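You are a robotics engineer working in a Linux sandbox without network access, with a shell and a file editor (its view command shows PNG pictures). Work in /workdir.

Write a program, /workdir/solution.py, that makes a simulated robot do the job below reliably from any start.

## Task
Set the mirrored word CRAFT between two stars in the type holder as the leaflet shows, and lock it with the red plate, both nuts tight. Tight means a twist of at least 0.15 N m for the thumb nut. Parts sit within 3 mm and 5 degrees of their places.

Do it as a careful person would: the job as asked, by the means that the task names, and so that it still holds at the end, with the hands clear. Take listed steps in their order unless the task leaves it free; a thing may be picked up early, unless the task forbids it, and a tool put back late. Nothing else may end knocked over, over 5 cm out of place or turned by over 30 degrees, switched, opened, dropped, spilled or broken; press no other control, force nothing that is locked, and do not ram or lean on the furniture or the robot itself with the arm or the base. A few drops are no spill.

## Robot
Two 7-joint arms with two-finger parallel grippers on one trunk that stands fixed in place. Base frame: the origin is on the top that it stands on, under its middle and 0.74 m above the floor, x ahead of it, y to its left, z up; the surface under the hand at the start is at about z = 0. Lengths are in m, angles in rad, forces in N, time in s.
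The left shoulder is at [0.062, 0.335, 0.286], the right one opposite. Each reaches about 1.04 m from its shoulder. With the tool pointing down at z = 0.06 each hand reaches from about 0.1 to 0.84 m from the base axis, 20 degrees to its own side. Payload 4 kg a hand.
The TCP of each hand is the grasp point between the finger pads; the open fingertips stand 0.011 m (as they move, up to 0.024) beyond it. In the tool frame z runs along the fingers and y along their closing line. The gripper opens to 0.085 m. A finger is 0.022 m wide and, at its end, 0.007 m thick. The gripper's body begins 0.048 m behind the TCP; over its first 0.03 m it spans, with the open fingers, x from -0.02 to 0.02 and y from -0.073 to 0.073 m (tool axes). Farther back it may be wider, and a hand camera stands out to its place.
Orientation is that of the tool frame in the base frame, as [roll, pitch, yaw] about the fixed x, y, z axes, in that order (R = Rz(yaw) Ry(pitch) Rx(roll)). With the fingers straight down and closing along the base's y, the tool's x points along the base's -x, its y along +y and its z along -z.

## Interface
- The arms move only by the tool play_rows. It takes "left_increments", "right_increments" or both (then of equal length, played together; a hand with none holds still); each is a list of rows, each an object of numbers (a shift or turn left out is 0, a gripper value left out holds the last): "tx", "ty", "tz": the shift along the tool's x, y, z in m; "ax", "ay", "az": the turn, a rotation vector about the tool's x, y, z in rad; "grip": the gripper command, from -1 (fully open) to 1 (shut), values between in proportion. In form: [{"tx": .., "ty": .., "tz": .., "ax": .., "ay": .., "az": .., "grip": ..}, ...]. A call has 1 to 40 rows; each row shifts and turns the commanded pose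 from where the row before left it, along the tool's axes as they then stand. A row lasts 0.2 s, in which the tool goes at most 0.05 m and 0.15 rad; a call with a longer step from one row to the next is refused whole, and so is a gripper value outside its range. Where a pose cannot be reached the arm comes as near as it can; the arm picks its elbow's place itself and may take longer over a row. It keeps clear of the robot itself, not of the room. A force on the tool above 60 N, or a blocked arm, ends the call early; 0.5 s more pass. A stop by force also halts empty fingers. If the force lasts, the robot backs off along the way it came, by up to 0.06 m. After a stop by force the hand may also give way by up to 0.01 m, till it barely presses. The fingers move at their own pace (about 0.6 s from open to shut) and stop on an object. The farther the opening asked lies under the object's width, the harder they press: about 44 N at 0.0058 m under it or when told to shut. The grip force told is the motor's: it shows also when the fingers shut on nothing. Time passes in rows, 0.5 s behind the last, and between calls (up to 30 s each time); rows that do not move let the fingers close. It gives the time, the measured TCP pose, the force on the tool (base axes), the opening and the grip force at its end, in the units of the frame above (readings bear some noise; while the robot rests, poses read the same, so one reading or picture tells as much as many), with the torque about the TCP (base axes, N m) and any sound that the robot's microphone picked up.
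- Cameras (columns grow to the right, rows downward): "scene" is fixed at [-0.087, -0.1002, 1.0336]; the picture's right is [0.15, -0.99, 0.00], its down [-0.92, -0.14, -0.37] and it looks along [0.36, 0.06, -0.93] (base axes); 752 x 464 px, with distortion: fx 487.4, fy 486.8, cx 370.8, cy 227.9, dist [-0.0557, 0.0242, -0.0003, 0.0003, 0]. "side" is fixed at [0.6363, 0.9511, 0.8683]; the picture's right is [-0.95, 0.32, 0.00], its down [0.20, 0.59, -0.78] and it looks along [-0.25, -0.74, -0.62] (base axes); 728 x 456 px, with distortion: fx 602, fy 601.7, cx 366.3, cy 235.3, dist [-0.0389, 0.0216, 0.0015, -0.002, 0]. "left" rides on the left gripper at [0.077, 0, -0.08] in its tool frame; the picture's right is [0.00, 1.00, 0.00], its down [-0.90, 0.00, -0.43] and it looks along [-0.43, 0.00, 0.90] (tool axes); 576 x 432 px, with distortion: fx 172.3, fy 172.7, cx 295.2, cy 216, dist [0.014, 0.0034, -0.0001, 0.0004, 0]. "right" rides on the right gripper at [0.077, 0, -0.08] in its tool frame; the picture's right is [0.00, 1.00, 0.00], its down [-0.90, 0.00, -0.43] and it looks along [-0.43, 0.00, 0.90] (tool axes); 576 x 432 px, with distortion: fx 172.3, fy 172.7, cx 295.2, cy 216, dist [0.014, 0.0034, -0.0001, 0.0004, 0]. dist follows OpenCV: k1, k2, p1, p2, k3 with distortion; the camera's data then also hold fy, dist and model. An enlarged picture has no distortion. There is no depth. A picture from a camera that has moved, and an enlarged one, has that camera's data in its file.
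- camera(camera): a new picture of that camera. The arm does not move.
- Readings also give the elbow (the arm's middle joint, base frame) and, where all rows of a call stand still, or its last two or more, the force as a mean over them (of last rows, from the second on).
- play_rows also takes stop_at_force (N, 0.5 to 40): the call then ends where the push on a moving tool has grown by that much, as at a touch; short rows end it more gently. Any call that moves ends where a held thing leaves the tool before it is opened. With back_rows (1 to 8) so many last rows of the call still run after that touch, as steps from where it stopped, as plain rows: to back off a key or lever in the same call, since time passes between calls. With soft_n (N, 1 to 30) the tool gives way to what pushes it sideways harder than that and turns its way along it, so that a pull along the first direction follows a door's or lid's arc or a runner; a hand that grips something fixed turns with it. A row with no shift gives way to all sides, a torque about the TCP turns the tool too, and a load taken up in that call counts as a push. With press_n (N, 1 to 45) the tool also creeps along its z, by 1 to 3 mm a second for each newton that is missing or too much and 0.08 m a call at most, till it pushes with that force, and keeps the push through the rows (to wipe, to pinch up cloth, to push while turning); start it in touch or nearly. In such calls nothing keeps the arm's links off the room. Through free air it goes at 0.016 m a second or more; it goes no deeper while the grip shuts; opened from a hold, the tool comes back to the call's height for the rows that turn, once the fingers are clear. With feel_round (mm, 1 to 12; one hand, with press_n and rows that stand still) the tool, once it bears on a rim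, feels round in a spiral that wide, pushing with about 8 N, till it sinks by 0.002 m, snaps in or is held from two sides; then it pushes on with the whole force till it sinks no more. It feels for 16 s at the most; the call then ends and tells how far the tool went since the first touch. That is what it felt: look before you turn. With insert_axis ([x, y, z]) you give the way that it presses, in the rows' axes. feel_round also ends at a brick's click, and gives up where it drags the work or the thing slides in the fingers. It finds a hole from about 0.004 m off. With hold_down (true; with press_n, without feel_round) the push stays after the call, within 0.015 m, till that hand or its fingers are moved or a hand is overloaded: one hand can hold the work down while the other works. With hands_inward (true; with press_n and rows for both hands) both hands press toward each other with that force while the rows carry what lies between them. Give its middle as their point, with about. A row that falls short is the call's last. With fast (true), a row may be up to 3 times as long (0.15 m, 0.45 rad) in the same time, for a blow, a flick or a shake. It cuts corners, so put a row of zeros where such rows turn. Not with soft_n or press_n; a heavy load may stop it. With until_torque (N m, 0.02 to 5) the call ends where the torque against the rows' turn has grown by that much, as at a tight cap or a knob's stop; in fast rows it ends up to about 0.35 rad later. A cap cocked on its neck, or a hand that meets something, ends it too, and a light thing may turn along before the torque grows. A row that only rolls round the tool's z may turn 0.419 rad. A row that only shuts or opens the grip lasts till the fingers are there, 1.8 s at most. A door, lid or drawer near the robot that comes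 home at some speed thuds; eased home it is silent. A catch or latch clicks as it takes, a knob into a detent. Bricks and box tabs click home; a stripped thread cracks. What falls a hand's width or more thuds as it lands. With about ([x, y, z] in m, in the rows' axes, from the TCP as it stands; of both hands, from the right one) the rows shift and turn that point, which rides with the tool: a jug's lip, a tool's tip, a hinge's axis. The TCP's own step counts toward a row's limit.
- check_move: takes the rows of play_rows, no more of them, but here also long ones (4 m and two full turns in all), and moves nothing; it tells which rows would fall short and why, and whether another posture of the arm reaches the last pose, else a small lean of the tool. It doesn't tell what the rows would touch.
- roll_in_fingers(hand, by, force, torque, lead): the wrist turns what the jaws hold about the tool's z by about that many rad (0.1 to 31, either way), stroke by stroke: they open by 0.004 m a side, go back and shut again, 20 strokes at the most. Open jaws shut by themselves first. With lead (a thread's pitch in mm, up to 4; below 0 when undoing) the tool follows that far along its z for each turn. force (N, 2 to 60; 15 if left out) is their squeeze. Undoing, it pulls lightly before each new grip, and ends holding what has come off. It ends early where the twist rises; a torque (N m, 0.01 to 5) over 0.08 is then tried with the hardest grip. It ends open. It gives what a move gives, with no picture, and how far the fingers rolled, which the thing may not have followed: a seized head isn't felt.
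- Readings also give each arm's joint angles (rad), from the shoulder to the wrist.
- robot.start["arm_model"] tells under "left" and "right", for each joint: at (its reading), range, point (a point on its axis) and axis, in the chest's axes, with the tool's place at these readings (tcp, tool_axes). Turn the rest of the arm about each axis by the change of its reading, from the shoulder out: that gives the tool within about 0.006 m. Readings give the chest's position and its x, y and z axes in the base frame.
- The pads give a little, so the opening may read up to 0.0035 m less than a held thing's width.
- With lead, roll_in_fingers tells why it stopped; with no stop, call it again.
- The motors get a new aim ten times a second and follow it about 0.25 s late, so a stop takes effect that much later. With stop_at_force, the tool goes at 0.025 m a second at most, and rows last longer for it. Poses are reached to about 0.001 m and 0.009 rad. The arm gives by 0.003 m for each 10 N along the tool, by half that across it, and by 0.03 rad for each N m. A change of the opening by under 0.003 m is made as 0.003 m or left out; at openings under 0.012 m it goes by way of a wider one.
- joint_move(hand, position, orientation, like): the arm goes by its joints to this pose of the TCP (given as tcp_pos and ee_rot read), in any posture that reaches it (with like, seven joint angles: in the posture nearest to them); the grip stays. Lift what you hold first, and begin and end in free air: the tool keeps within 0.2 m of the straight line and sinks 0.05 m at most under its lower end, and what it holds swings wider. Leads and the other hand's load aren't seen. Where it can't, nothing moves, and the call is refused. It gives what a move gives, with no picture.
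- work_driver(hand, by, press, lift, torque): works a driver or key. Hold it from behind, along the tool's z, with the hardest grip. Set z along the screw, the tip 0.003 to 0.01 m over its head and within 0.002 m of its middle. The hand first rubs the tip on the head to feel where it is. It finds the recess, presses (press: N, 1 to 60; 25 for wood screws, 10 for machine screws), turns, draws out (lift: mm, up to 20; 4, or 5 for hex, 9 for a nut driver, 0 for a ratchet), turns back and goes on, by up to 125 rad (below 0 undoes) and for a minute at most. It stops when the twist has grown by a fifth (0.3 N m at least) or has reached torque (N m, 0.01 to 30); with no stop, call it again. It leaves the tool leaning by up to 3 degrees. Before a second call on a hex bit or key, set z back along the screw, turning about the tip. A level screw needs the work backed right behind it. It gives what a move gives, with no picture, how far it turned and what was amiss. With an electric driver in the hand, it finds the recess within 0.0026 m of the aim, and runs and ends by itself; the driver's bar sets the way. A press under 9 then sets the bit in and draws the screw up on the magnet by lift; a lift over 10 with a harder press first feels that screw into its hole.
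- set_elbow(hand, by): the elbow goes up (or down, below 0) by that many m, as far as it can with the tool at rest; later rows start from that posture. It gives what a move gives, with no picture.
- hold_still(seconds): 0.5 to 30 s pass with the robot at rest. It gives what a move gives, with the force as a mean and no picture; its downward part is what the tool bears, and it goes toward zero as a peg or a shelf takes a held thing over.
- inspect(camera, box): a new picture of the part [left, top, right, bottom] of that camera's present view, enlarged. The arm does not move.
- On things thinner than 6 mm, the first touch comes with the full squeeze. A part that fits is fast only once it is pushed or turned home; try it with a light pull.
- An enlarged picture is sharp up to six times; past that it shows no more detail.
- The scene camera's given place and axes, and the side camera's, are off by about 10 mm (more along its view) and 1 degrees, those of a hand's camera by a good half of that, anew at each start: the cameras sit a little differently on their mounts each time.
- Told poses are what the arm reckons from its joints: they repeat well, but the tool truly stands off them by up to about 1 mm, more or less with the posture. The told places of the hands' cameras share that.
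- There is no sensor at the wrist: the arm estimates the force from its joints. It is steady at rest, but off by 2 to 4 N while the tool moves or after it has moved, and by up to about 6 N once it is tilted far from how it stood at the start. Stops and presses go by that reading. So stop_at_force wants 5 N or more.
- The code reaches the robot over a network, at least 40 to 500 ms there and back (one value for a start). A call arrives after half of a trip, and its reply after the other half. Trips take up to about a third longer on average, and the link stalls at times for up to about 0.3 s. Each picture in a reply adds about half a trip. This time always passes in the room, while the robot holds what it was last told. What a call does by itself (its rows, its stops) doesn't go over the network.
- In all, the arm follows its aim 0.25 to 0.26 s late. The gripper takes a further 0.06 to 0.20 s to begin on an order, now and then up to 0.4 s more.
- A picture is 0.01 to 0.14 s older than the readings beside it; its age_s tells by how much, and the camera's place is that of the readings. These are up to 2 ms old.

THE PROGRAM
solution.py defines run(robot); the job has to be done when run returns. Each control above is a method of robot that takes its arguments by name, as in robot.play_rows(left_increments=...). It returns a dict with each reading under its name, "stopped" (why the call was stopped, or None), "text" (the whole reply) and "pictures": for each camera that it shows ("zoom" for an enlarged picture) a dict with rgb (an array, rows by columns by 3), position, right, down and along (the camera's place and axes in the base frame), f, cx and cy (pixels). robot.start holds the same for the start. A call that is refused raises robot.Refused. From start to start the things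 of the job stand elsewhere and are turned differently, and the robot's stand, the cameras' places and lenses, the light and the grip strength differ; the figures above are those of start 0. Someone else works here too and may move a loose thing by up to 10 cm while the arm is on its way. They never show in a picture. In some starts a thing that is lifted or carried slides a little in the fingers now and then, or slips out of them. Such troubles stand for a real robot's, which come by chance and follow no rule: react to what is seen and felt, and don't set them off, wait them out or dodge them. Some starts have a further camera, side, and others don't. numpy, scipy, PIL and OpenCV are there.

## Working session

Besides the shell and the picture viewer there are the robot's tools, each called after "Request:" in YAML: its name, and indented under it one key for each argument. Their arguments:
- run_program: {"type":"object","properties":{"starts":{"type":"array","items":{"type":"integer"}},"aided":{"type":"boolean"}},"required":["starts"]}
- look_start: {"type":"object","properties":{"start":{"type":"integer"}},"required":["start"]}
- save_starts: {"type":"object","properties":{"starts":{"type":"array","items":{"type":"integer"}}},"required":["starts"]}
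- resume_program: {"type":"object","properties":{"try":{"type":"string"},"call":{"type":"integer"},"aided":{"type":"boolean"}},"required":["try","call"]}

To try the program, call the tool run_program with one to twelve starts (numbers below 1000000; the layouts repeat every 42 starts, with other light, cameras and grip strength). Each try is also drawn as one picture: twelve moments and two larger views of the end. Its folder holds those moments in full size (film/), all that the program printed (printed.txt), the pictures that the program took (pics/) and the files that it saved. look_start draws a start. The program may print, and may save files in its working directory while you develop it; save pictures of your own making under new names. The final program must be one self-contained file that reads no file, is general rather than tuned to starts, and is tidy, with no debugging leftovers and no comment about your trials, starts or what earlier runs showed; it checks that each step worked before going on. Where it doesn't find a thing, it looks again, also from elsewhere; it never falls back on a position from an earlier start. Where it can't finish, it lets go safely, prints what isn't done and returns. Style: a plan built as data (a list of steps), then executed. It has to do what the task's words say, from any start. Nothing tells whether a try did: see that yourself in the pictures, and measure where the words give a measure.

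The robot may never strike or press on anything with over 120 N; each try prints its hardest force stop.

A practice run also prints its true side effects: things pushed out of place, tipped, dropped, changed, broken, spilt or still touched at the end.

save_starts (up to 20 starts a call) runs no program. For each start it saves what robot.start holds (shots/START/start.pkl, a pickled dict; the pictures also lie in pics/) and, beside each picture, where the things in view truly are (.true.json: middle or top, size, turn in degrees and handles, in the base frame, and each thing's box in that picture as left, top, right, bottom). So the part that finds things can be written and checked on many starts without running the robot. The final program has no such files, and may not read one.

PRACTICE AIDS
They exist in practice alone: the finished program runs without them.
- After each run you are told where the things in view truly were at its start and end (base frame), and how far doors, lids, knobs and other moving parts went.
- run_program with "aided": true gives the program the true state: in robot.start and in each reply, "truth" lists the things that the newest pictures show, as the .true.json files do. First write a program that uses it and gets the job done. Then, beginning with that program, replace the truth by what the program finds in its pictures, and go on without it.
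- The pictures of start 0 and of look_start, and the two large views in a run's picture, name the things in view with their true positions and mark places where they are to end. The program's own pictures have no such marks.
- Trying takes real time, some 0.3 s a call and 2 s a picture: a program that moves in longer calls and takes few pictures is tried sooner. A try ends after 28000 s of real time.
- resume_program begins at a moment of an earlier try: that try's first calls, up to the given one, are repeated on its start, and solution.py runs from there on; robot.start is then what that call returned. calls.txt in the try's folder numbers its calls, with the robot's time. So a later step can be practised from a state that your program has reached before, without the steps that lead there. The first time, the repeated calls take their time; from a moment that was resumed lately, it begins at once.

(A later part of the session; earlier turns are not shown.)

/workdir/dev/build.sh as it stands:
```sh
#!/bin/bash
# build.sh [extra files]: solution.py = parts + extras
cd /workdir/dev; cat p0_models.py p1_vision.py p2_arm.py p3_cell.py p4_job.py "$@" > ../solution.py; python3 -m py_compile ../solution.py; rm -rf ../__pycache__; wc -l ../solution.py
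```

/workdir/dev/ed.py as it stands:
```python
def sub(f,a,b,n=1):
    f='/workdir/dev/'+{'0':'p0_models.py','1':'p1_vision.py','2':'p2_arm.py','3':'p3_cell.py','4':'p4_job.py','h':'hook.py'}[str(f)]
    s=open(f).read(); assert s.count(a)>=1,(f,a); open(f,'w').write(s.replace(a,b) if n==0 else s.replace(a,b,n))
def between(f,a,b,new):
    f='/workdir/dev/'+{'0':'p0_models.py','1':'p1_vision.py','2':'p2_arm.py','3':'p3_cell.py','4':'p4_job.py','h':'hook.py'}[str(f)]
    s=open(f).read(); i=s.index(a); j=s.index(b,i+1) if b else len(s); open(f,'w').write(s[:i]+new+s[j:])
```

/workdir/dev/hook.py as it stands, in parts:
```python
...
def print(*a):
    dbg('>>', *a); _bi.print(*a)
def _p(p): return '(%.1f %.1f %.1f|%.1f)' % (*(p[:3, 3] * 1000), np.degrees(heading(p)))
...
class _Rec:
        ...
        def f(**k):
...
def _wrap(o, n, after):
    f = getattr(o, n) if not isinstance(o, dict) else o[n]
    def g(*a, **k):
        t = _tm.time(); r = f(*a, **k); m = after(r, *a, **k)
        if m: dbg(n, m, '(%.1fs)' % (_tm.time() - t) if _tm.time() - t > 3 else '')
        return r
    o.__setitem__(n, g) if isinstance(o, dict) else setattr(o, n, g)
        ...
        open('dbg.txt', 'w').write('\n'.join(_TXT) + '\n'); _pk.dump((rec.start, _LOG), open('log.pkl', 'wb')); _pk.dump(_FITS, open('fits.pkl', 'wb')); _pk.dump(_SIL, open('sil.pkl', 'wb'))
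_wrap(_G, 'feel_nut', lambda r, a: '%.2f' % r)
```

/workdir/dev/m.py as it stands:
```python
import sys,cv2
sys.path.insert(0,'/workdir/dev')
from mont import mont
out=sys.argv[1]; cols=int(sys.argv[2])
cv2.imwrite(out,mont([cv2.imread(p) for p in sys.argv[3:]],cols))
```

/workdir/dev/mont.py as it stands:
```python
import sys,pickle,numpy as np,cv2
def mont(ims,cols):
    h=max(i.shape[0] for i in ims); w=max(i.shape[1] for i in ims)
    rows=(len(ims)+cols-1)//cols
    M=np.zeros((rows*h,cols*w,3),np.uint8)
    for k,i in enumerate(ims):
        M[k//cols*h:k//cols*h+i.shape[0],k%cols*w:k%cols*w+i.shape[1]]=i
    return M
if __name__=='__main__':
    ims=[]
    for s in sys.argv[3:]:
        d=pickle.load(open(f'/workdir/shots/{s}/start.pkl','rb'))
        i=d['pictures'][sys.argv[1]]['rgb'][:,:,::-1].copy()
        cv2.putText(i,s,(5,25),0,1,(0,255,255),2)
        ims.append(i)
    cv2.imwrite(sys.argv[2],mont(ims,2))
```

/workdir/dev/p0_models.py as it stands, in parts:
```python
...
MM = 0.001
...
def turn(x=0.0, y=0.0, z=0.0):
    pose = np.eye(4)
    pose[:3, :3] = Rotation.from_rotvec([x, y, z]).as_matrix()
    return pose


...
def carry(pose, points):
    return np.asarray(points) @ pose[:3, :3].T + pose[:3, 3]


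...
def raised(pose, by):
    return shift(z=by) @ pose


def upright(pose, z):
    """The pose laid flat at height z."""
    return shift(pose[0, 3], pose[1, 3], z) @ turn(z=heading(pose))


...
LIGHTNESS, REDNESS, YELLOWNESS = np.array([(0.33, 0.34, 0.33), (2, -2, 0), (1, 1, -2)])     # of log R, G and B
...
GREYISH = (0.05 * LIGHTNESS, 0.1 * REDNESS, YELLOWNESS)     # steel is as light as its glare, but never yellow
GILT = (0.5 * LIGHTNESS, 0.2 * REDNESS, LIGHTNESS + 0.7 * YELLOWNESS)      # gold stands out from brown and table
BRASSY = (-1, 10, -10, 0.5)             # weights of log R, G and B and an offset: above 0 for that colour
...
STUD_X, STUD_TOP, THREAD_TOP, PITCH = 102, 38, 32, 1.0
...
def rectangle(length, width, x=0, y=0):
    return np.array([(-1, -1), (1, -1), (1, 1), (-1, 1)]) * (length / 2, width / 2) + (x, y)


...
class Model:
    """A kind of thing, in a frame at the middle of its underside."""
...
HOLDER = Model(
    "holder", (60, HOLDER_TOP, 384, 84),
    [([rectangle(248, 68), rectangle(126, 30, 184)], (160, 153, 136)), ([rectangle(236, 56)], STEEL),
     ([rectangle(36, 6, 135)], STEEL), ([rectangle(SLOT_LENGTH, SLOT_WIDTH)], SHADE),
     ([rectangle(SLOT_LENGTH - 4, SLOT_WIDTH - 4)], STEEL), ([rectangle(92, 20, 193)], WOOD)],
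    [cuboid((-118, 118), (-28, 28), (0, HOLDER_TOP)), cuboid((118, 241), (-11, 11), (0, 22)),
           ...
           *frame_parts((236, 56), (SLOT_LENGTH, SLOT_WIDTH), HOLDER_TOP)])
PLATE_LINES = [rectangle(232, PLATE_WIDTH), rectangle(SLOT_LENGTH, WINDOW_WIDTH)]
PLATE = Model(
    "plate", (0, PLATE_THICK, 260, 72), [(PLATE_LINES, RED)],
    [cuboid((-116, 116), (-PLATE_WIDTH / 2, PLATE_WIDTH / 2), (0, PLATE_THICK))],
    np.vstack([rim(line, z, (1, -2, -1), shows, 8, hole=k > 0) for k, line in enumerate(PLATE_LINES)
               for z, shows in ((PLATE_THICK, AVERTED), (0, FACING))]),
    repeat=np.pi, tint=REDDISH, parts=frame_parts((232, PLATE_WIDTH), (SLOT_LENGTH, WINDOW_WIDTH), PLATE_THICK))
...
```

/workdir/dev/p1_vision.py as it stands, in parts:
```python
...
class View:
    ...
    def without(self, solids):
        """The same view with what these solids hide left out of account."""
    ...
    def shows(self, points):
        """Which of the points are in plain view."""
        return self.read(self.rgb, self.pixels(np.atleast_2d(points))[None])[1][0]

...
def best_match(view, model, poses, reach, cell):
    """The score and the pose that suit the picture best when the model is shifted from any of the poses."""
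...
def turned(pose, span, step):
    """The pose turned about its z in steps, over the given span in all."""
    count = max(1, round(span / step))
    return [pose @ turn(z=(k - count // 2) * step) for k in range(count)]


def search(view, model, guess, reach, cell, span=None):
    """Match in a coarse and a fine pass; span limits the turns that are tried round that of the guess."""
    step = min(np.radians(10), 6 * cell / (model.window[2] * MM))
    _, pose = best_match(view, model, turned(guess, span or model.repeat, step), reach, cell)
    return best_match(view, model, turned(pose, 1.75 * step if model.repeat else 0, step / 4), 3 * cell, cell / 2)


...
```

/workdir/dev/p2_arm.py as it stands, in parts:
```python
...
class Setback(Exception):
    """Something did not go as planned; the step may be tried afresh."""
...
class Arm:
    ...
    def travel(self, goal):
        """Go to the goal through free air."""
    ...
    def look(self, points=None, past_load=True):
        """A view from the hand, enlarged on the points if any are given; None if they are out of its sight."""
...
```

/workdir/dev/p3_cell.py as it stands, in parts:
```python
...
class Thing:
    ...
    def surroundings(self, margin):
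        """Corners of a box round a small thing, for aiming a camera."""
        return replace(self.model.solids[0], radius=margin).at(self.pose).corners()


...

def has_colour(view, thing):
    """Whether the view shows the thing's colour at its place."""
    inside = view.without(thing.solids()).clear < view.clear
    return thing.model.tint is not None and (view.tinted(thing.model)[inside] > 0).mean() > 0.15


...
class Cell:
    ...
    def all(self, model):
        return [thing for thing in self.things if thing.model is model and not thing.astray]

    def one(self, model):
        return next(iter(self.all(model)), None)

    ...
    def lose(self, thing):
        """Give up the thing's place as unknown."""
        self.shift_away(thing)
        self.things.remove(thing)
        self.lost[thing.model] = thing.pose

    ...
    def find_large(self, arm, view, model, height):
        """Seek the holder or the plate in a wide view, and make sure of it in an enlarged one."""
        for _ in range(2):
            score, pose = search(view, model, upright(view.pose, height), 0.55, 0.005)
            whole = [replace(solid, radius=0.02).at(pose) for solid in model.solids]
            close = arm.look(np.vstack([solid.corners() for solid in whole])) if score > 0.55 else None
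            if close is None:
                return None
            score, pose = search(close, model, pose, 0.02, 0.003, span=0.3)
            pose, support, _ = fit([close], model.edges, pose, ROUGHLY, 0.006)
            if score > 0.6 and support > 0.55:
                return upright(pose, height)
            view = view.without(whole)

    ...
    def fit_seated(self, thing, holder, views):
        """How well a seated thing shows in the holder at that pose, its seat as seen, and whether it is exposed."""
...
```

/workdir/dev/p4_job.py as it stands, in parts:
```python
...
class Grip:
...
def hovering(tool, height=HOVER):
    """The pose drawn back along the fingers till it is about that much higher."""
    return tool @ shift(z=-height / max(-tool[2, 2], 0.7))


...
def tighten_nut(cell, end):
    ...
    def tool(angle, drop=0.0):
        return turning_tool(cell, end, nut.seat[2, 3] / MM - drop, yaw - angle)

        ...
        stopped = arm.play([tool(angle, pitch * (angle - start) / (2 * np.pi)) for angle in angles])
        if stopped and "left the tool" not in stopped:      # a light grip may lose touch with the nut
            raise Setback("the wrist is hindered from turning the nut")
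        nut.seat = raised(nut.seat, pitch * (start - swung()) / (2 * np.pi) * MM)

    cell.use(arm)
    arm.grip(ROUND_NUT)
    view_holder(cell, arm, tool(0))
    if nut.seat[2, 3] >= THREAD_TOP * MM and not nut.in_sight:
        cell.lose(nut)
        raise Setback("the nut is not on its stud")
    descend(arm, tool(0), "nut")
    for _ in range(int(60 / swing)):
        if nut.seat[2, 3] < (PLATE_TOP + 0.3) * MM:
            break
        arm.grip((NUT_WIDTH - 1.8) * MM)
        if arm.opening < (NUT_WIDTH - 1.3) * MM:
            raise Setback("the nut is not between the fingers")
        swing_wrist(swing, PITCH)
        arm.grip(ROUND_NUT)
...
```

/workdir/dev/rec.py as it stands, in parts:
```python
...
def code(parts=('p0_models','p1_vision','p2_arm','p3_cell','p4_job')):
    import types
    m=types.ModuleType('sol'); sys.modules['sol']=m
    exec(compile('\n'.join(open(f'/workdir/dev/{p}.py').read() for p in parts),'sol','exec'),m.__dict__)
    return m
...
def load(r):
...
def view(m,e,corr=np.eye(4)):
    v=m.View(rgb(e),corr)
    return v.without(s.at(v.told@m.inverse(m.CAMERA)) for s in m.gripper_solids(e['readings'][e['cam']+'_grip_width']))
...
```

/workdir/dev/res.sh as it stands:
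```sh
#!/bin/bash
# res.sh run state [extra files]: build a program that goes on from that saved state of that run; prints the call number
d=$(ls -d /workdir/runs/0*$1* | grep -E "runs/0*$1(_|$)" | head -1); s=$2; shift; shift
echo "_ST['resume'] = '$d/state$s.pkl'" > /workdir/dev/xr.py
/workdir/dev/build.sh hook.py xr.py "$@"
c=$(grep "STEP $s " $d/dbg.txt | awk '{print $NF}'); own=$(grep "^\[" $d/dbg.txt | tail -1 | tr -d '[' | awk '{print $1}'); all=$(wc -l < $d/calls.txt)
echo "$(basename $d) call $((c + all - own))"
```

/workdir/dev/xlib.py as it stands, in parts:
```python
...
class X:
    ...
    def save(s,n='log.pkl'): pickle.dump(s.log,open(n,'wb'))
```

```bash
cd /workdir; ls runs/050_start3038/pics | grep png | awk -F_ '$1>780 && $1<900' | tr '\n' ' '; grep -n "inspect\|camera" runs/050_start3038/calls.txt | sed -n 165,172p | cut -c1-200; cat dev/rec.py | head -40; python3 dev/m.py v/a.png 2 runs/050_start3028/pics/079_left.png runs/050_start3028/pics/080_zoom.png
```

```text
783_zoom.png 784_zoom.png 785_zoom.png 786_zoom.png 798_zoom.png 799_zoom.png 800_zoom.png 801_zoom.png 805_right.png 809_zoom.png 813_zoom.png 818_zoom.png 822_zoom.png 826_zoom.png 830_zoom.png 834_zoom.png 838_right.png 839_zoom.png 859_zoom.png 867_zoom.png 868_zoom.png 869_zoom.png 870_zoom.png 884_zoom.png 885_zoom.png 886_zoom.png 887_zoom.png 891_right.png 895_zoom.png 899_zoom.png 729:729 955.7 s inspect
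730:730 956.4 s inspect
742:742 973.9 s inspect
743:743 974.1 s inspect
744:744 974.2 s inspect
745:745 975.0 s inspect
749:749 979.5 s camera
753:753 984.1 s inspect
import pickle, glob, cv2, json, numpy as np, os, sys
np.set_printoptions(precision=2, suppress=True, linewidth=200)
def code(parts=('p0_models','p1_vision','p2_arm','p3_cell','p4_job')):
    import types
    m=types.ModuleType('sol'); sys.modules['sol']=m
    exec(compile('\n'.join(open(f'/workdir/dev/{p}.py').read() for p in parts),'sol','exec'),m.__dict__)
    return m
def rundir(r):
    a,_,b=str(r).partition('_start')
    return glob.glob(f'/workdir/runs/{int(a):03d}_start{b or "*"}')[0]
def load(r):
    d=rundir(r)
    st,log=pickle.load(open(d+'/log.pkl','rb'))
    files=sorted((f for f in glob.glob(d+'/pics/*.png') if not os.path.basename(f).startswith('000_')),key=lambda f:int(os.path.basename(f).split('_')[0]))
    out=[]; rd=dict(st); k=0
    for n,kw,rep in log:
        if not isinstance(rep,dict): continue
        if n not in('camera','inspect','check_move'): rd=dict(rd); rd.update(rep)
        for name,p in rep['pictures'].items():
            p=dict(p); p['file']=files[k]; k+=1
            out.append(dict(method=n,cam=kw['camera'],kw=kw,pic=p,readings=rd,truth=rep.get('truth')))
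    return st,out
def rgb(e):
    p=e['pic']
    if 'rgb' not in p: p['rgb']=cv2.imread(p['file'])[...,::-1]
    return p
def view(m,e,corr=np.eye(4)):
    v=m.View(rgb(e),corr)
    return v.without(s.at(v.told@m.inverse(m.CAMERA)) for s in m.gripper_solids(e['readings'][e['cam']+'_grip_width']))
def P(m,p): return '(%.1f %.1f %.1f|%.1f)' % (*(p[:3, 3] * 1000), np.degrees(m.heading(p)))
def draw(m,v,edges,pose,marks=None,k=2):
    im=cv2.resize(np.ascontiguousarray(v.rgb[...,::-1]*(0.5+0.5*v.clear[...,None])).astype(np.uint8),None,fx=k,fy=k,interpolation=cv2.INTER_CUBIC)
    f=lambda p:tuple(int(x) for x in np.round(((p+0.5)*k-0.5)*16))
    a=v.pixels(m.carry(pose,edges[:,:3]-edges[:,3:6])); b=v.pixels(m.carry(pose,edges[:,:3]+edges[:,3:6]))
    facing=((v.pose[:3,3]-m.carry(pose,edges[:,:3]))*(edges[:,6:9]@pose[:3,:3].T)).sum(1)*edges[:,12]>=0
    for p,q in zip(a[facing],b[facing]): cv2.line(im,f(np.clip(p,-999,2999)),f(np.clip(q,-999,2999)),(0,255,0),1,cv2.LINE_AA,4)
    if marks is not None:
        for p in marks.pixels: cv2.circle(im,f(p),24,(0,0,255),-1,cv2.LINE_AA,4)
    return im
def fits(m,r,call,last=None):
```

View /workdir/v/a.png

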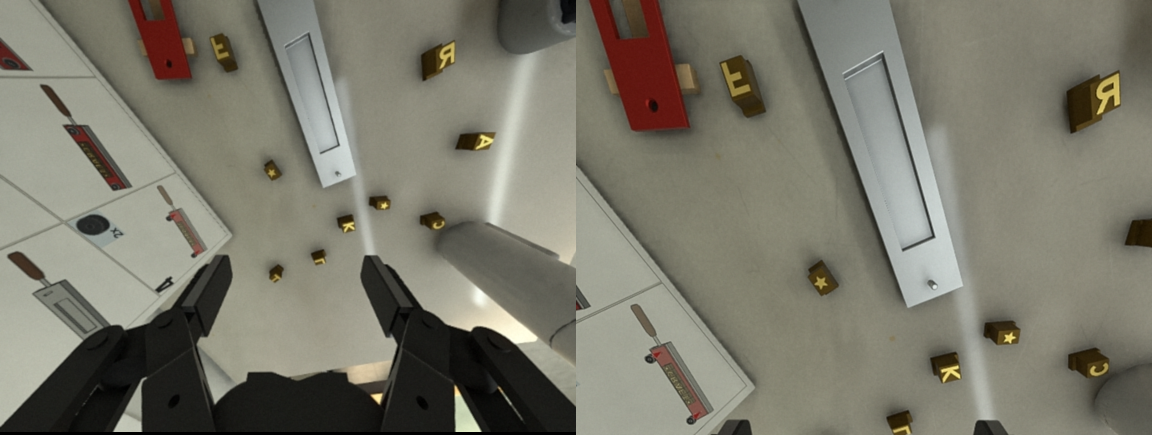

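```bash
cd /workdir; cat > dev/t41.py <<'EOF'
from rec import *
import inspect
m=code()
print(inspect.getsource(fits))
EOF
cd dev; python3 t41.py; cd ..; python3 dev/m.py v/a.png 2 runs/050_start3038/pics/{798,799,800,801}_zoom.png
```

```text
def fits(m,r,call,last=None):
    import zlib
    st,L=load(r); out=[]
    for c,vs,edges,pose,spread,span,res,sup in pickle.load(open(rundir(r)+'/fits.pkl','rb')):
        if call<=c<=(last or call):
            views=[]
            for idx,vp,z in vs:
                v=m.View(rgb(L[idx-1])); v.pose=vp; v.clear=np.frombuffer(zlib.decompress(z),np.uint8).reshape(v.clear.shape).copy(); views.append(v)
            out.append(dict(call=c,views=views,edges=edges.astype(float),pose=pose,spread=spread,span=span,res=res,sup=sup))
    return out
```

View /workdir/v/a.png

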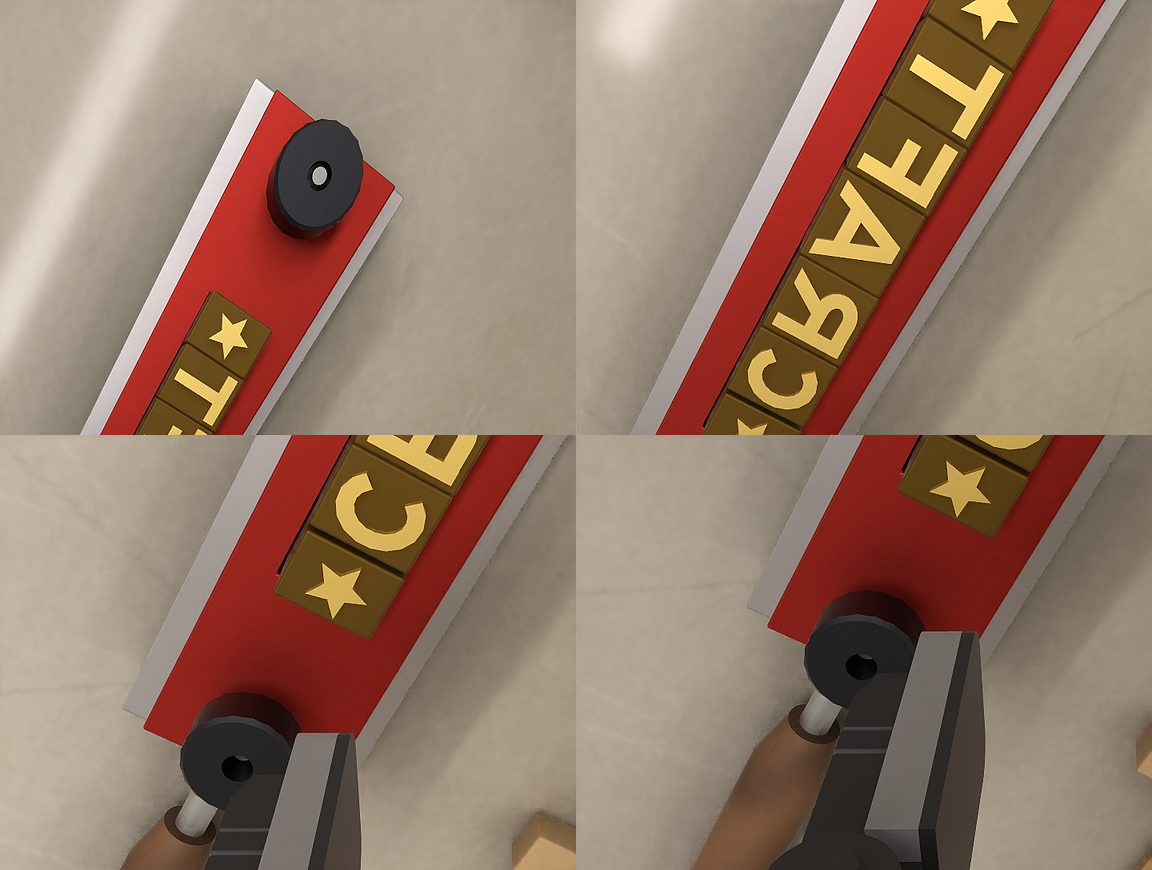

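```bash
cd /workdir; n=$(grep -n "STEP 14" runs/050_start3037/dbg.txt | head -1 | cut -d: -f1); sed -n "$n,\$p" runs/050_start3037/dbg.txt | grep -E ">>|choose|grip|SOUND|STOP|SIL|recognise|TAKE" | head -48 | cut -c1-200; ls -d runs/0[3-5]*/log.pkl | wc -l; ls runs/050_start3037 | tr '\n' ' '
```

```text
[505 115 783.3] choose nut (124.7 -220.7 0.0|-0.0) left final True q [ 0.55 -1.45  0.03  1.45  0.   -0.  ] goal (102.0 0.0 28.0|-0.0) 
[509 115 791.4] grip 36.0 -> 36.8 
[514 116 800.4] recognise nut (122.8 -220.4 0.0|-0.0) 
[518 116 808.0] grip 0.0 -> 24.3 
[521 116 812.3] STOP stopped in row 6 (left hand): the held thing left the tool; the commanded pose is now the measured one
[521 116 812.3] >> Setback in 'put a nut on the stud at the handle': the nut slipped out of the fingers
[553 124 848.4] SIL nut 7 views merit 0.95 centre [ 173.16 -124.8     6.29] tilt 175 up [ 0.09 -0.   -1.  ] (2.1s)
[554 125 848.4] recognise nut (172.6 -125.1 0.0|-140.3) 
[558 126 856.4] >> Done: find the parts
[558 126 856.4] choose nut (172.6 -125.1 0.0|-140.3) left final True q [ 0.47 -1.33  0.03 -1.12  0.   -0.  ] goal (102.0 0.0 28.0|-0.0) 
[559 126 859.5] grip 36.0 -> 36.0 
[563 127 864.8] recognise nut (172.7 -124.9 0.0|-140.3) 
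[567 127 871.3] grip 0.0 -> 24.3 
[570 127 875.3] STOP stopped in row 5 (left hand): the held thing left the tool; the commanded pose is now the measured one
[570 127 875.3] >> Setback in 'put a nut on the stud at the handle': the nut slipped out of the fingers
[602 135 913.1] SIL nut 7 views merit 0.95 centre [186.55 -99.56   5.9 ] tilt 3 up [0.06 0.   1.  ] (2.2s)
[603 136 913.1] recognise nut (186.0 -99.8 0.0|-141.0) (3.0s)
[607 137 923.6] >> Done: find the parts
[607 137 923.6] choose nut (186.0 -99.8 0.0|-141.0) left final True q [ 0.45 -1.29  0.03 -1.17  0.   -0.  ] goal (102.0 0.0 28.0|-0.0) 
[608 137 926.6] grip 36.0 -> 36.0 
[612 138 935.2] recognise nut (186.4 -99.6 0.0|-141.0) 
[615 138 941.1] grip 0.0 -> 24.8 
[618 138 944.9] STOP stopped in row 4 (left hand): the held thing left the tool; the commanded pose is now the measured one
[618 138 944.9] >> Setback in 'put a nut on the stud at the handle': the nut slipped out of the fingers
[650 146 982.8] SIL nut 7 views merit 0.95 centre [192.01 -84.98   6.31] tilt 174 up [ 0.11  0.   -0.99] (2.3s)
[651 147 982.8] recognise nut (191.1 -85.0 0.0|-7.2) 
[655 148 993.4] >> Done: find the parts
[655 148 993.4] choose nut (191.1 -85.0 0.0|-7.2) left final True q [ 0.44 -1.26  0.03  1.14  0.   -0.  ] goal (102.0 0.0 28.0|-0.0) 
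[656 148 996.3] grip 36.0 -> 36.0 
[660 149 1001.1] recognise nut (191.9 -85.4 0.0|-7.2) 
[663 149 1007.1] grip 0.0 -> 0.0 
[663 149 1007.1] >> Setback in 'put a nut on the stud at the handle': the left arm did not close its fingers on the nut
[664 149 1008.4] grip 12.0 -> 12.0 
[693 156 1042.4] SIL nut 6 views merit 0.95 centre [130.93 -99.68   6.13] tilt 5 up [0.08 0.   1.  ] (2.0s)
[694 157 1042.4] recognise nut (130.6 -99.5 0.0|137.2) 
[698 158 1049.2] >> Done: find the parts
[698 158 1049.2] choose nut (130.6 -99.5 0.0|137.2) left final True q [ 0.44 -1.41  0.03 -1.96  0.   -0.  ] goal (102.0 0.0 28.0|-0.0) 
[699 158 1052.3] grip 36.0 -> 36.0 
[703 159 1057.3] recognise nut (130.8 -99.6 0.0|137.2) 
[706 159 1063.4] grip 0.0 -> 24.3 
[722 164 1085.7] STOP stopped in row 8 (left hand): the force on the tool changed by as much as was asked; the commanded pose now lies on the row's line, as far along as the tool got
[724 164 1088.7] grip 36.0 -> 36.0 
[725 164 1090.4] >> Done: put a nut on the stud at the handle
[726 164 1091.9] grip 33.0 -> 32.8 
[737 167 1103.4] grip 22.2 -> 24.8 
[739 167 1107.6] grip 33.0 -> 33.3 
[741 167 1111.8] grip 22.2 -> 24.3 
[743 167 1116.2] grip 33.0 -> 33.3 
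47
calls.txt dbg.txt film film.png fits.pkl log.pkl pics printed.txt sil.pkl solution.py state0.pkl state1.pkl state10.pkl state100.pkl state101.pkl state102.pkl state103.pkl state11.pkl state12.pkl state13.pkl state14.pkl state15.pkl state16.pkl state4.pkl state5.pkl state6.pkl state7.pkl state8.pkl state9.pkl 
```

```bash
cd /workdir/dev; cat > t42.py <<'EOF'
from rec import *
m=code()
from dataclasses import replace
HANDLE=m.Model("handle",(190,11,130,44),m.HOLDER.paint)
rows=[]
for d in sorted(glob.glob('/workdir/runs/0[3-5]*/state4.pkl')):
    name=d.split('/')[-2]
    if name.endswith('3028'): flip=True
    else: flip=False
    try: st,L=load(name)
    except Exception as e: print(name,'x',e); continue
    things,arms,*_=pickle.load(open(d,'rb'))
    h=[t for t in things if t['model']=='holder']
    if not h: continue
    pose=h[0]['pose']@m.turn(z=np.pi*flip)
    out=[]
    for e in L[:70]:
        if e['method']!='camera' or e['cam'] not in('left','right'): continue
        v=view(m,e)
        if not v.shows(m.raised(pose,0.02)[:3,3]).all(): continue
        s,p=m.search(v,m.HOLDER,pose,0.025,0.003,span=0.2)
        if s<0.35: continue
        sc=[m.best_match(v,HANDLE,m.turned(q,0.09,0.03),0.006,0.002)[0] for q in (p,p@m.turn(z=np.pi))]
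        vis=v.shows(m.carry(p,[(x,0,0.011) for x in np.linspace(0.147,0.24,10)])).mean()
        out.append('%.2f:%.2f/%.2f(%.1f)'%(s,*sc,vis)); rows.append((s,*sc,vis))
    print(name[:3],name[9:],' '.join(out[:8]))
R=np.array(rows); np.save('/tmp/handle.npy',R)
full=R[:,3]==1
print(len(R),'pos full',np.percentile(R[full,1],[0,2,10,50]),'neg',np.percentile(R[:,2],[50,90,98,100]))
EOF
timeout 560 python3 t42.py
```

```text
031 0 0.70:0.80/0.02(1.0) 0.70:0.81/0.02(1.0) 0.89:0.88/0.02(1.0) 0.91:0.85/0.02(1.0) 0.91:0.76/0.00(1.0) 0.92:0.76/0.00(1.0) 0.37:0.74/0.02(1.0) 0.40:0.75/0.01(1.0)
032 0 0.79:0.80/0.03(0.9) 0.79:0.77/0.06(0.8) 0.93:0.85/0.06(1.0) 0.60:0.75/0.02(1.0) 0.64:0.75/-0.06(1.0) 0.58:0.84/-0.01(1.0) 0.56:0.83/0.03(1.0) 0.55:0.63/-0.04(1.0)
032 1 0.93:0.89/0.25(1.0) 0.95:0.85/0.15(1.0) 0.95:0.86/0.16(1.0) 0.88:0.78/0.36(1.0) 0.93:0.77/0.15(1.0) 0.93:0.88/0.29(1.0) 0.94:0.85/0.02(1.0) 0.95:0.83/0.13(1.0)
038 16 0.89:0.76/0.20(1.0) 0.92:0.88/0.18(1.0) 0.92:0.79/0.23(1.0) 0.92:0.80/0.23(1.0)
040 2 0.96:0.92/0.28(1.0) 0.77:0.77/0.00(1.0) 0.92:0.83/0.27(1.0) 0.92:0.84/0.28(1.0) 0.95:0.86/0.39(1.0)
040 25 0.92:0.83/0.16(1.0) 0.93:0.82/0.22(1.0) 0.89:0.77/0.12(1.0) 0.89:0.77/0.09(1.0) 0.94:0.79/0.19(1.0) 0.94:0.78/0.21(1.0)
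040 26 0.94:0.85/0.00(1.0) 0.94:0.84/0.01(1.0) 0.93:0.83/0.06(1.0) 0.92:0.82/0.14(1.0) 0.93:0.77/0.12(1.0)
040 27 0.92:0.83/0.26(1.0) 0.91:0.77/0.40(1.0) 0.89:0.79/0.21(1.0) 0.89:0.80/0.20(1.0) 0.92:0.88/0.40(1.0) 0.39:0.00/0.27(0.0) 0.82:0.82/0.23(1.0) 0.81:0.82/0.23(1.0)
040 28 0.94:0.89/0.12(1.0) 0.94:0.79/0.00(1.0) 0.94:0.88/0.12(1.0) 0.94:0.87/0.15(1.0) 0.94:0.81/0.03(1.0) 0.92:0.71/0.04(1.0) 0.93:0.75/0.04(1.0) 0.62:0.90/0.07(1.0)
040 30 0.94:0.65/0.29(0.7) 0.93:0.79/0.16(1.0) 0.92:0.76/0.28(0.9) 0.93:0.77/0.29(1.0) 0.93:0.81/0.20(1.0) 0.81:0.48/0.22(0.7) 0.91:0.73/0.26(1.0) 0.95:0.86/0.26(1.0)
040 31 0.83:0.57/0.06(0.6) 0.97:0.90/0.33(1.0) 0.62:0.45/0.22(1.0) 0.61:0.44/0.21(1.0) 0.92:0.76/0.11(1.0) 0.93:0.76/0.00(1.0) 0.95:0.87/0.16(1.0)
040 32 0.94:0.75/0.00(1.0) 0.92:0.70/-0.03(1.0) 0.93:0.70/-0.00(1.0) 0.93:0.71/0.00(1.0) 0.87:0.68/-0.01(1.0) 0.91:0.69/0.00(1.0) 0.38:0.00/-0.02(0.0) 0.92:0.69/-0.03(1.0)
040 33 0.94:0.77/0.30(1.0) 0.39:0.12/0.27(0.5) 0.41:0.15/0.27(0.5) 0.86:0.78/0.01(1.0)
042 1011 0.95:0.77/0.28(1.0) 0.95:0.76/0.35(1.0) 0.94:0.69/0.27(1.0) 0.93:0.70/0.27(1.0) 0.53:0.70/0.30(0.7) 0.52:0.57/0.30(0.6)
042 1028 0.94:0.75/0.11(0.8) 0.96:0.90/0.29(1.0) 0.92:0.82/0.16(1.0) 0.92:0.77/0.16(1.0) 0.87:0.86/0.47(1.0) 0.93:0.76/0.15(1.0) 0.80:0.78/0.00(1.0) 0.92:0.84/0.22(1.0)
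042 1035 0.95:0.87/0.29(1.0) 0.96:0.86/0.35(1.0) 0.91:0.82/0.21(1.0) 0.91:0.81/0.21(1.0) 0.95:0.88/0.41(1.0)
042 1037 0.97:0.87/0.25(1.0) 0.94:0.84/0.37(1.0) 0.94:0.83/0.26(1.0) 0.95:0.83/0.27(1.0) 0.95:0.86/0.36(1.0) 0.49:0.64/0.34(0.6)
042 1042 0.93:0.79/0.12(1.0) 0.93:0.79/0.08(1.0) 0.92:0.73/0.19(1.0) 0.92:0.74/0.19(1.0) 0.93:0.83/0.06(1.0) 0.86:0.49/0.14(0.5) 0.92:0.73/0.00(1.0) 0.94:0.87/0.13(1.0)
042 1043 0.93:0.83/0.30(1.0) 0.97:0.90/0.37(1.0) 0.94:0.86/0.15(1.0) 0.93:0.85/0.14(1.0) 0.96:0.89/0.35(1.0)
042 1044 0.90:0.71/-0.00(1.0) 0.95:0.84/0.08(1.0) 0.91:0.76/-0.13(1.0) 0.91:0.75/-0.13(1.0) 0.94:0.83/-0.06(1.0)
042 1045 0.95:0.80/0.22(1.0) 0.89:0.73/0.16(1.0) 0.89:0.72/0.13(1.0) 0.96:0.87/0.23(1.0)
042 1046 0.89:0.79/0.02(1.0) 0.92:0.56/0.10(0.7) 0.74:0.59/0.05(1.0) 0.73:0.56/0.04(1.0) 0.91:0.70/0.18(1.0)
042 1047 0.92:0.64/-0.14(1.0) 0.85:0.61/-0.02(1.0) 0.89:0.58/-0.14(1.0) 0.89:0.60/-0.14(1.0) 0.88:0.60/0.02(1.0) 0.82:0.51/-0.01(0.7) 0.92:0.60/-0.14(1.0) 0.90:0.60/-0.04(1.0)
042 1048 0.95:0.88/0.00(1.0) 0.94:0.88/0.00(1.0) 0.85:0.84/0.01(1.0) 0.84:0.85/0.01(1.0) 0.94:0.85/0.11(1.0) 0.95:0.83/0.02(1.0) 0.95:0.88/0.02(1.0)
042 1049 0.91:0.83/0.05(1.0) 0.93:0.81/-0.01(1.0) 0.95:0.81/0.03(1.0) 0.95:0.81/0.03(1.0) 0.92:0.79/-0.01(1.0) 0.93:0.73/0.01(1.0) 0.41:0.10/-0.01(0.3) 0.95:0.84/-0.03(1.0)
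046 2022 0.92:0.76/0.29(1.0) 0.93:0.76/0.18(0.7) 0.94:0.77/0.29(1.0) 0.94:0.77/0.30(1.0) 0.93:0.87/0.27(1.0)
046 2031 0.96:0.89/0.03(0.9) 0.95:0.83/0.31(1.0) 0.93:0.85/0.21(1.0) 0.93:0.85/0.22(1.0) 0.94:0.80/0.18(1.0)
050 3024 0.76:0.79/0.07(0.8) 0.75:0.73/0.08(0.8) 0.93:0.79/0.04(1.0)
050 3025 0.97:0.92/0.30(1.0) 0.95:0.86/0.20(1.0) 0.95:0.86/0.20(1.0) 0.92:0.80/0.40(1.0) 0.93:0.78/0.19(1.0) 0.94:0.89/0.29(1.0) 0.54:0.87/0.00(1.0)
050 3026 0.95:0.79/0.31(1.0) 0.74:0.80/0.00(1.0) 0.92:0.87/0.28(1.0) 0.91:0.86/0.28(1.0) 0.94:0.86/0.34(1.0)
050 3027 0.95:0.84/0.27(1.0) 0.92:0.82/0.38(1.0) 0.55:0.41/0.26(1.0) 0.55:0.42/0.26(1.0) 0.93:0.84/0.31(1.0) 0.94:0.85/0.29(1.0)
050 3028 0.96:0.85/0.24(1.0) 0.95:0.83/0.28(1.0) 0.95:0.82/0.22(1.0) 0.95:0.81/0.22(1.0) 0.95:0.81/0.22(1.0) 0.94:0.85/0.39(1.0)
050 3031 0.65:0.37/0.27(0.5) 0.93:0.90/0.42(1.0) 0.95:0.85/0.16(1.0) 0.95:0.86/0.15(1.0) 0.58:0.90/0.35(1.0)
050 3034 0.88:0.73/0.22(1.0) 0.90:0.81/0.20(1.0) 0.87:0.73/0.18(1.0) 0.88:0.73/0.17(1.0) 0.89:0.82/0.18(1.0)
050 3035 0.96:0.79/0.16(0.9) 0.95:0.88/0.36(1.0) 0.91:0.84/0.32(1.0) 0.91:0.83/0.32(1.0) 0.95:0.85/0.37(1.0)
050 3037 0.88:0.85/0.00(1.0) 0.93:0.90/0.00(1.0) 0.92:0.87/0.10(1.0) 0.92:0.88/0.12(1.0) 0.92:0.85/0.13(1.0) 0.91:0.88/0.08(1.0) 0.91:0.86/0.08(1.0)
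050 3038 0.97:0.92/-0.00(1.0) 0.95:0.86/-0.01(1.0) 0.95:0.86/-0.01(1.0) 0.93:0.86/0.08(1.0) 0.91:0.73/0.04(0.7) 0.90:0.76/0.00(1.0) 0.96:0.90/-0.06(1.0) 0.95:0.89/-0.10(1.0)
050 3044 0.94:0.82/0.19(0.9) 0.97:0.91/0.34(1.0) 0.87:0.60/0.19(1.0) 0.86:0.60/0.19(1.0) 0.86:0.82/0.40(1.0) 0.93:0.77/0.16(1.0) 0.87:0.75/0.00(1.0) 0.93:0.85/0.21(1.0)
050 3046 0.90:0.77/0.26(1.0) 0.86:0.72/0.14(1.0) 0.90:0.74/0.19(1.0) 0.91:0.74/0.19(1.0) 0.86:0.81/0.01(1.0) 0.86:0.75/-0.02(1.0) 0.82:0.74/0.11(1.0)
264 pos full [0.41 0.57 0.7  0.82] neg [0.15 0.31 0.4  0.47]
```

```bash
cd /workdir/dev; cat > t43.py <<'EOF'
from rec import *
m=code()
from dataclasses import replace
L_,R_,Y_=m.LIGHTNESS,m.REDNESS,m.YELLOWNESS
wood=[([m.rectangle(126,30,184)],(160,153,136)),([m.rectangle(92,20,193)],m.WOOD)]
V={'a':m.Model("h",(196,11,104,44),m.HOLDER.paint),'b':m.Model("h",(196,11,104,44),m.HOLDER.paint,mix=(0.5*L_,R_,0.5*Y_)),
   'c':m.Model("h",(196,11,104,44),m.HOLDER.paint,mix=(0.3*L_,R_,0.3*Y_)),'d':m.Model("h",(196,11,104,44),m.HOLDER.paint,mix=(0.3*L_,R_,Y_))}
rows=[]
for d in sorted(glob.glob('/workdir/runs/0[3-5]*/state4.pkl')):
    name=d.split('/')[-2]
    st,L=load(name)
    things,arms,*_=pickle.load(open(d,'rb'))
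    h=[t for t in things if t['model']=='holder']
    if not h: continue
    pose=h[0]['pose']@m.turn(z=np.pi*name.endswith('3028'))
    for e in L[:70]:
        if e['method']!='camera' or e['cam'] not in('left','right'): continue
        v=view(m,e)
        if not v.shows(m.raised(pose,0.02)[:3,3]).all(): continue
        s,p=m.search(v,m.HOLDER,pose,0.025,0.003,span=0.2)
        if s<0.5 and not name.endswith('3028'): continue
        if s<0.5: p=pose
        sc=[m.best_match(v,H,m.turned(q,0.09,0.03),0.006,0.002)[0] for H in V.values() for q in (p,p@m.turn(z=np.pi))]
        vis=v.shows(m.carry(p,[(x,0,0.011) for x in np.linspace(0.147,0.24,10)])).mean()
        rows.append((s,vis,*sc))
        if name.endswith('3028') and s<0.5: print(e['pic']['file'],np.array(rows[-1]))
R=np.array(rows); full=R[:,1]==1
for k,n in enumerate(V): print(n,len(R),'pos full',np.percentile(R[full,2+2*k],[0,2,10,50]),'neg',np.percentile(R[:,3+2*k],[50,90,98,100]))
EOF
timeout 560 python3 t43.py
```

```text
/workdir/runs/050_start3028/pics/079_left.png [0.29 0.   0.   0.32 0.   0.32 0.   0.32 0.   0.35]
a 253 pos full [0.4  0.52 0.68 0.81] neg [0.12 0.28 0.34 0.4 ]
b 253 pos full [0.25 0.58 0.73 0.84] neg [0.12 0.29 0.36 0.4 ]
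c 253 pos full [0.12 0.62 0.76 0.87] neg [0.12 0.3  0.38 0.41]
d 253 pos full [0.03 0.61 0.78 0.88] neg [0.1  0.29 0.38 0.44]
```

```bash
cd /workdir/dev; python3 - <<'EOF'
from ed import *
sub(0,'''GILT = (0.5''','''WOODY = (0.3 * LIGHTNESS, REDNESS, 0.3 * YELLOWNESS)        # the handle is redder than any shadow
GILT = (0.5''')
sub(0,'''PLATE_LINES = [''','''HANDLE = Model("handle", (196, 11, 104, 44), HOLDER.paint, mix=WOODY)       # in the holder's frame
PLATE_LINES = [''')
sub(3,'''def has_colour(view, thing):''','''def toward_handle(view, holder):
    """The holder's pose, turned to the end at which the view shows the handle; None if it shows at neither."""
    score, pose = max(((best_match(view, HANDLE, turned(pose, 0.09, 0.03), 0.006, 0.002)[0], pose)
                       for pose in (holder, holder @ turn(z=np.pi))), key=first)
    return pose if score > 0.55 else None


def has_colour(view, thing):''')
sub(3,'''                return upright(pose, height)
            view = view.without(whole)''','''                return upright(pose, height) if model is PLATE else toward_handle(view, upright(pose, height))
            view = view.without(whole)''')
sub(4,'''    if nut.seat[2, 3] >= THREAD_TOP * MM and not nut.in_sight:
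        cell.lose(nut)
        raise Setback("the nut is not on its stud")
''','''    if nut.seat[2, 3] >= THREAD_TOP * MM and not nut.in_sight:      # a finger may have hidden it
        arm.travel(hovering(tool(0)))
        if cell.fit_seated(nut, cell.one(HOLDER).pose, [arm.look(nut.surroundings(0.005))])[0] < 0.35:
            cell.lose(nut)
            raise Setback("the nut is not on its stud")
''')
EOF
cat >> hook.py <<'EOF'
_wrap(_G, 'toward_handle', lambda r, v, p: '%s %s' % (r is not None and _p(r), [round(float(best_match(v, HANDLE, turned(q, 0.09, 0.03), 0.006, 0.002)[0]), 2) for q in (p, p @ turn(z=np.pi))]))
EOF
./res.sh 50_start3038 15
```

```text
2284 ../solution.py
050_start3038 call 737
```

Request:
resume_program:
  try: "050_start3038"
  call: 737

```text
start 3038: the program ran to its end; ended at 1123 s after 82 calls; force stops 0; side effects: none; picture: runs/051_start3038/film.png
truly, at the start (base frame, m): type holder middle [0.303, 0.032, 0.019], turned -87.0 degrees; star type block middle [0.535, 0.335, 0.014], turned 111.0 degrees; letter t type block middle [0.279, 0.417, 0.014], turned 130.0 degrees; letter f type block middle [0.232, 0.17, 0.014], turned 35.0 degrees; letter a type block middle [0.455, 0.308, 0.014], turned 151.0 degrees; letter r type block middle [0.179, 0.155, 0.014], turned -152.0 degrees; letter c type block middle [0.199, 0.333, 0.014], turned 111.0 degrees; star type block middle [0.394, 0.172, 0.014], turned -121.0 degrees; keeper plate middle [0.421, -0.099, 0.015], turned -88.0 degrees; thumb nut middle [0.134, -0.02, 0.006], turned -61.0 degrees; thumb nut middle [0.272, -0.182, 0.006], turned -75.0 degrees; plate rest middle [0.421, -0.099, 0.006], turned -88.0 degrees; leaflet middle [0.637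, 0.049, 0.133], turned -100.0 degrees; letter l type block middle [0.39, 0.37, 0.014], turned -87.0 degrees; letter k type block middle [0.32, 0.31, 0.014], turned -93.0 degrees
truly, at the end (base frame, m): type holder middle [0.303, 0.032, 0.019], turned -86.0 degrees; star type block middle [0.303, 0.037, 0.026], turned -87.0 degrees; letter t type block middle [0.297, 0.133, 0.026], turned -86.0 degrees; letter f type block middle [0.298, 0.115, 0.026], turned -86.0 degrees; letter a type block middle [0.299, 0.096, 0.026], turned -86.0 degrees; letter r type block middle [0.301, 0.075, 0.026], turned -86.0 degrees; letter c type block middle [0.302, 0.055, 0.026], turned -87.0 degrees; star type block middle [0.296, 0.15, 0.026], turned -86.0 degrees; keeper plate middle [0.3, 0.093, 0.023], turned -86.0 degrees; thumb nut middle [0.306, -0.009, 0.032], turned -160.0 degrees; thumb nut middle [0.293, 0.195, 0.032], turned -53.0 degrees; letter l type block middle [0.39, 0.37, 0.014], turned -87.0 degrees; letter k type block middle [0.32, 0.31, 0.014], turned -93.0 degrees
Done: tighten the nut at the handle
Done: take the hands away
real time 140, sim 1123, calls 82, pictures 5
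```

```bash
cd /workdir; grep -A3 measure_holder runs/051_start3038/dbg.txt | cut -c1-160; grep feel_nut runs/05[01]*/dbg.txt | awk '{print $(NF-1), $NF}' | sed 's/feel_nut//' | tr '\n' ' '; dev/build.sh hook.py
```

```text
[  8   4 973.8] measure_holder True (299.6 92.7 0.0|-86.4) seats plate(0.0 0.0 20.0|180.0) F(-22.4 0.2 12.0|0.0) A(-2.9 -0.1 12.0|0.0) R(18.1 0.2 12.0|-0.2) *(-
[ 10   4 976.2] travel right (305.9 -9.1 109.3|123.6) err [0.02 -0.36 0.02|-4.6 2.0 0.8] j [ 0.77  0.5  -0.2   1.94  0.15  0.71  1.1 ] 
[ 12   5 977.3] fit sup 0.83 n [(28, 30)] (305.2 -9.0 32.0|-86.4) d[-0.19 -0.73 0.00|0.0 0.0 0.0] 
[ 13   5 978.5] straight None (305.9 -9.1 83.3|123.6) err [0.16 -0.03 0.22|-1.6 -2.0 0.8] F [2.6, -0.9, 1.5] 
26.21 (6.0s) 26.01 (6.2s) 25.90 (5.3s) 26.10 (6.9s) 26.20 (4.9s) 32.40 (6.1s) 26.20 (7.4s) 25.50 (5.4s) 25.70 (5.0s) 27.60 (5.8s) 32.60 (5.2s) 25.90 (7.1s) 25.80 (5.6s) 26.30 (5.5s) 26.40 (7.1s) 26.00 (6.4s) 26.10 (8.0s) 26.10 (6.0s) 26.20 (6.0s) 26.10 (6.0s) 25.61 (7.0s) 26.10 (6.0s) 25.90 (4.9s) 26.00 (6.6s) 26.30 (5.8s) 26.30 (6.0s) 26.00 (3.4s) 2283 ../solution.py
```

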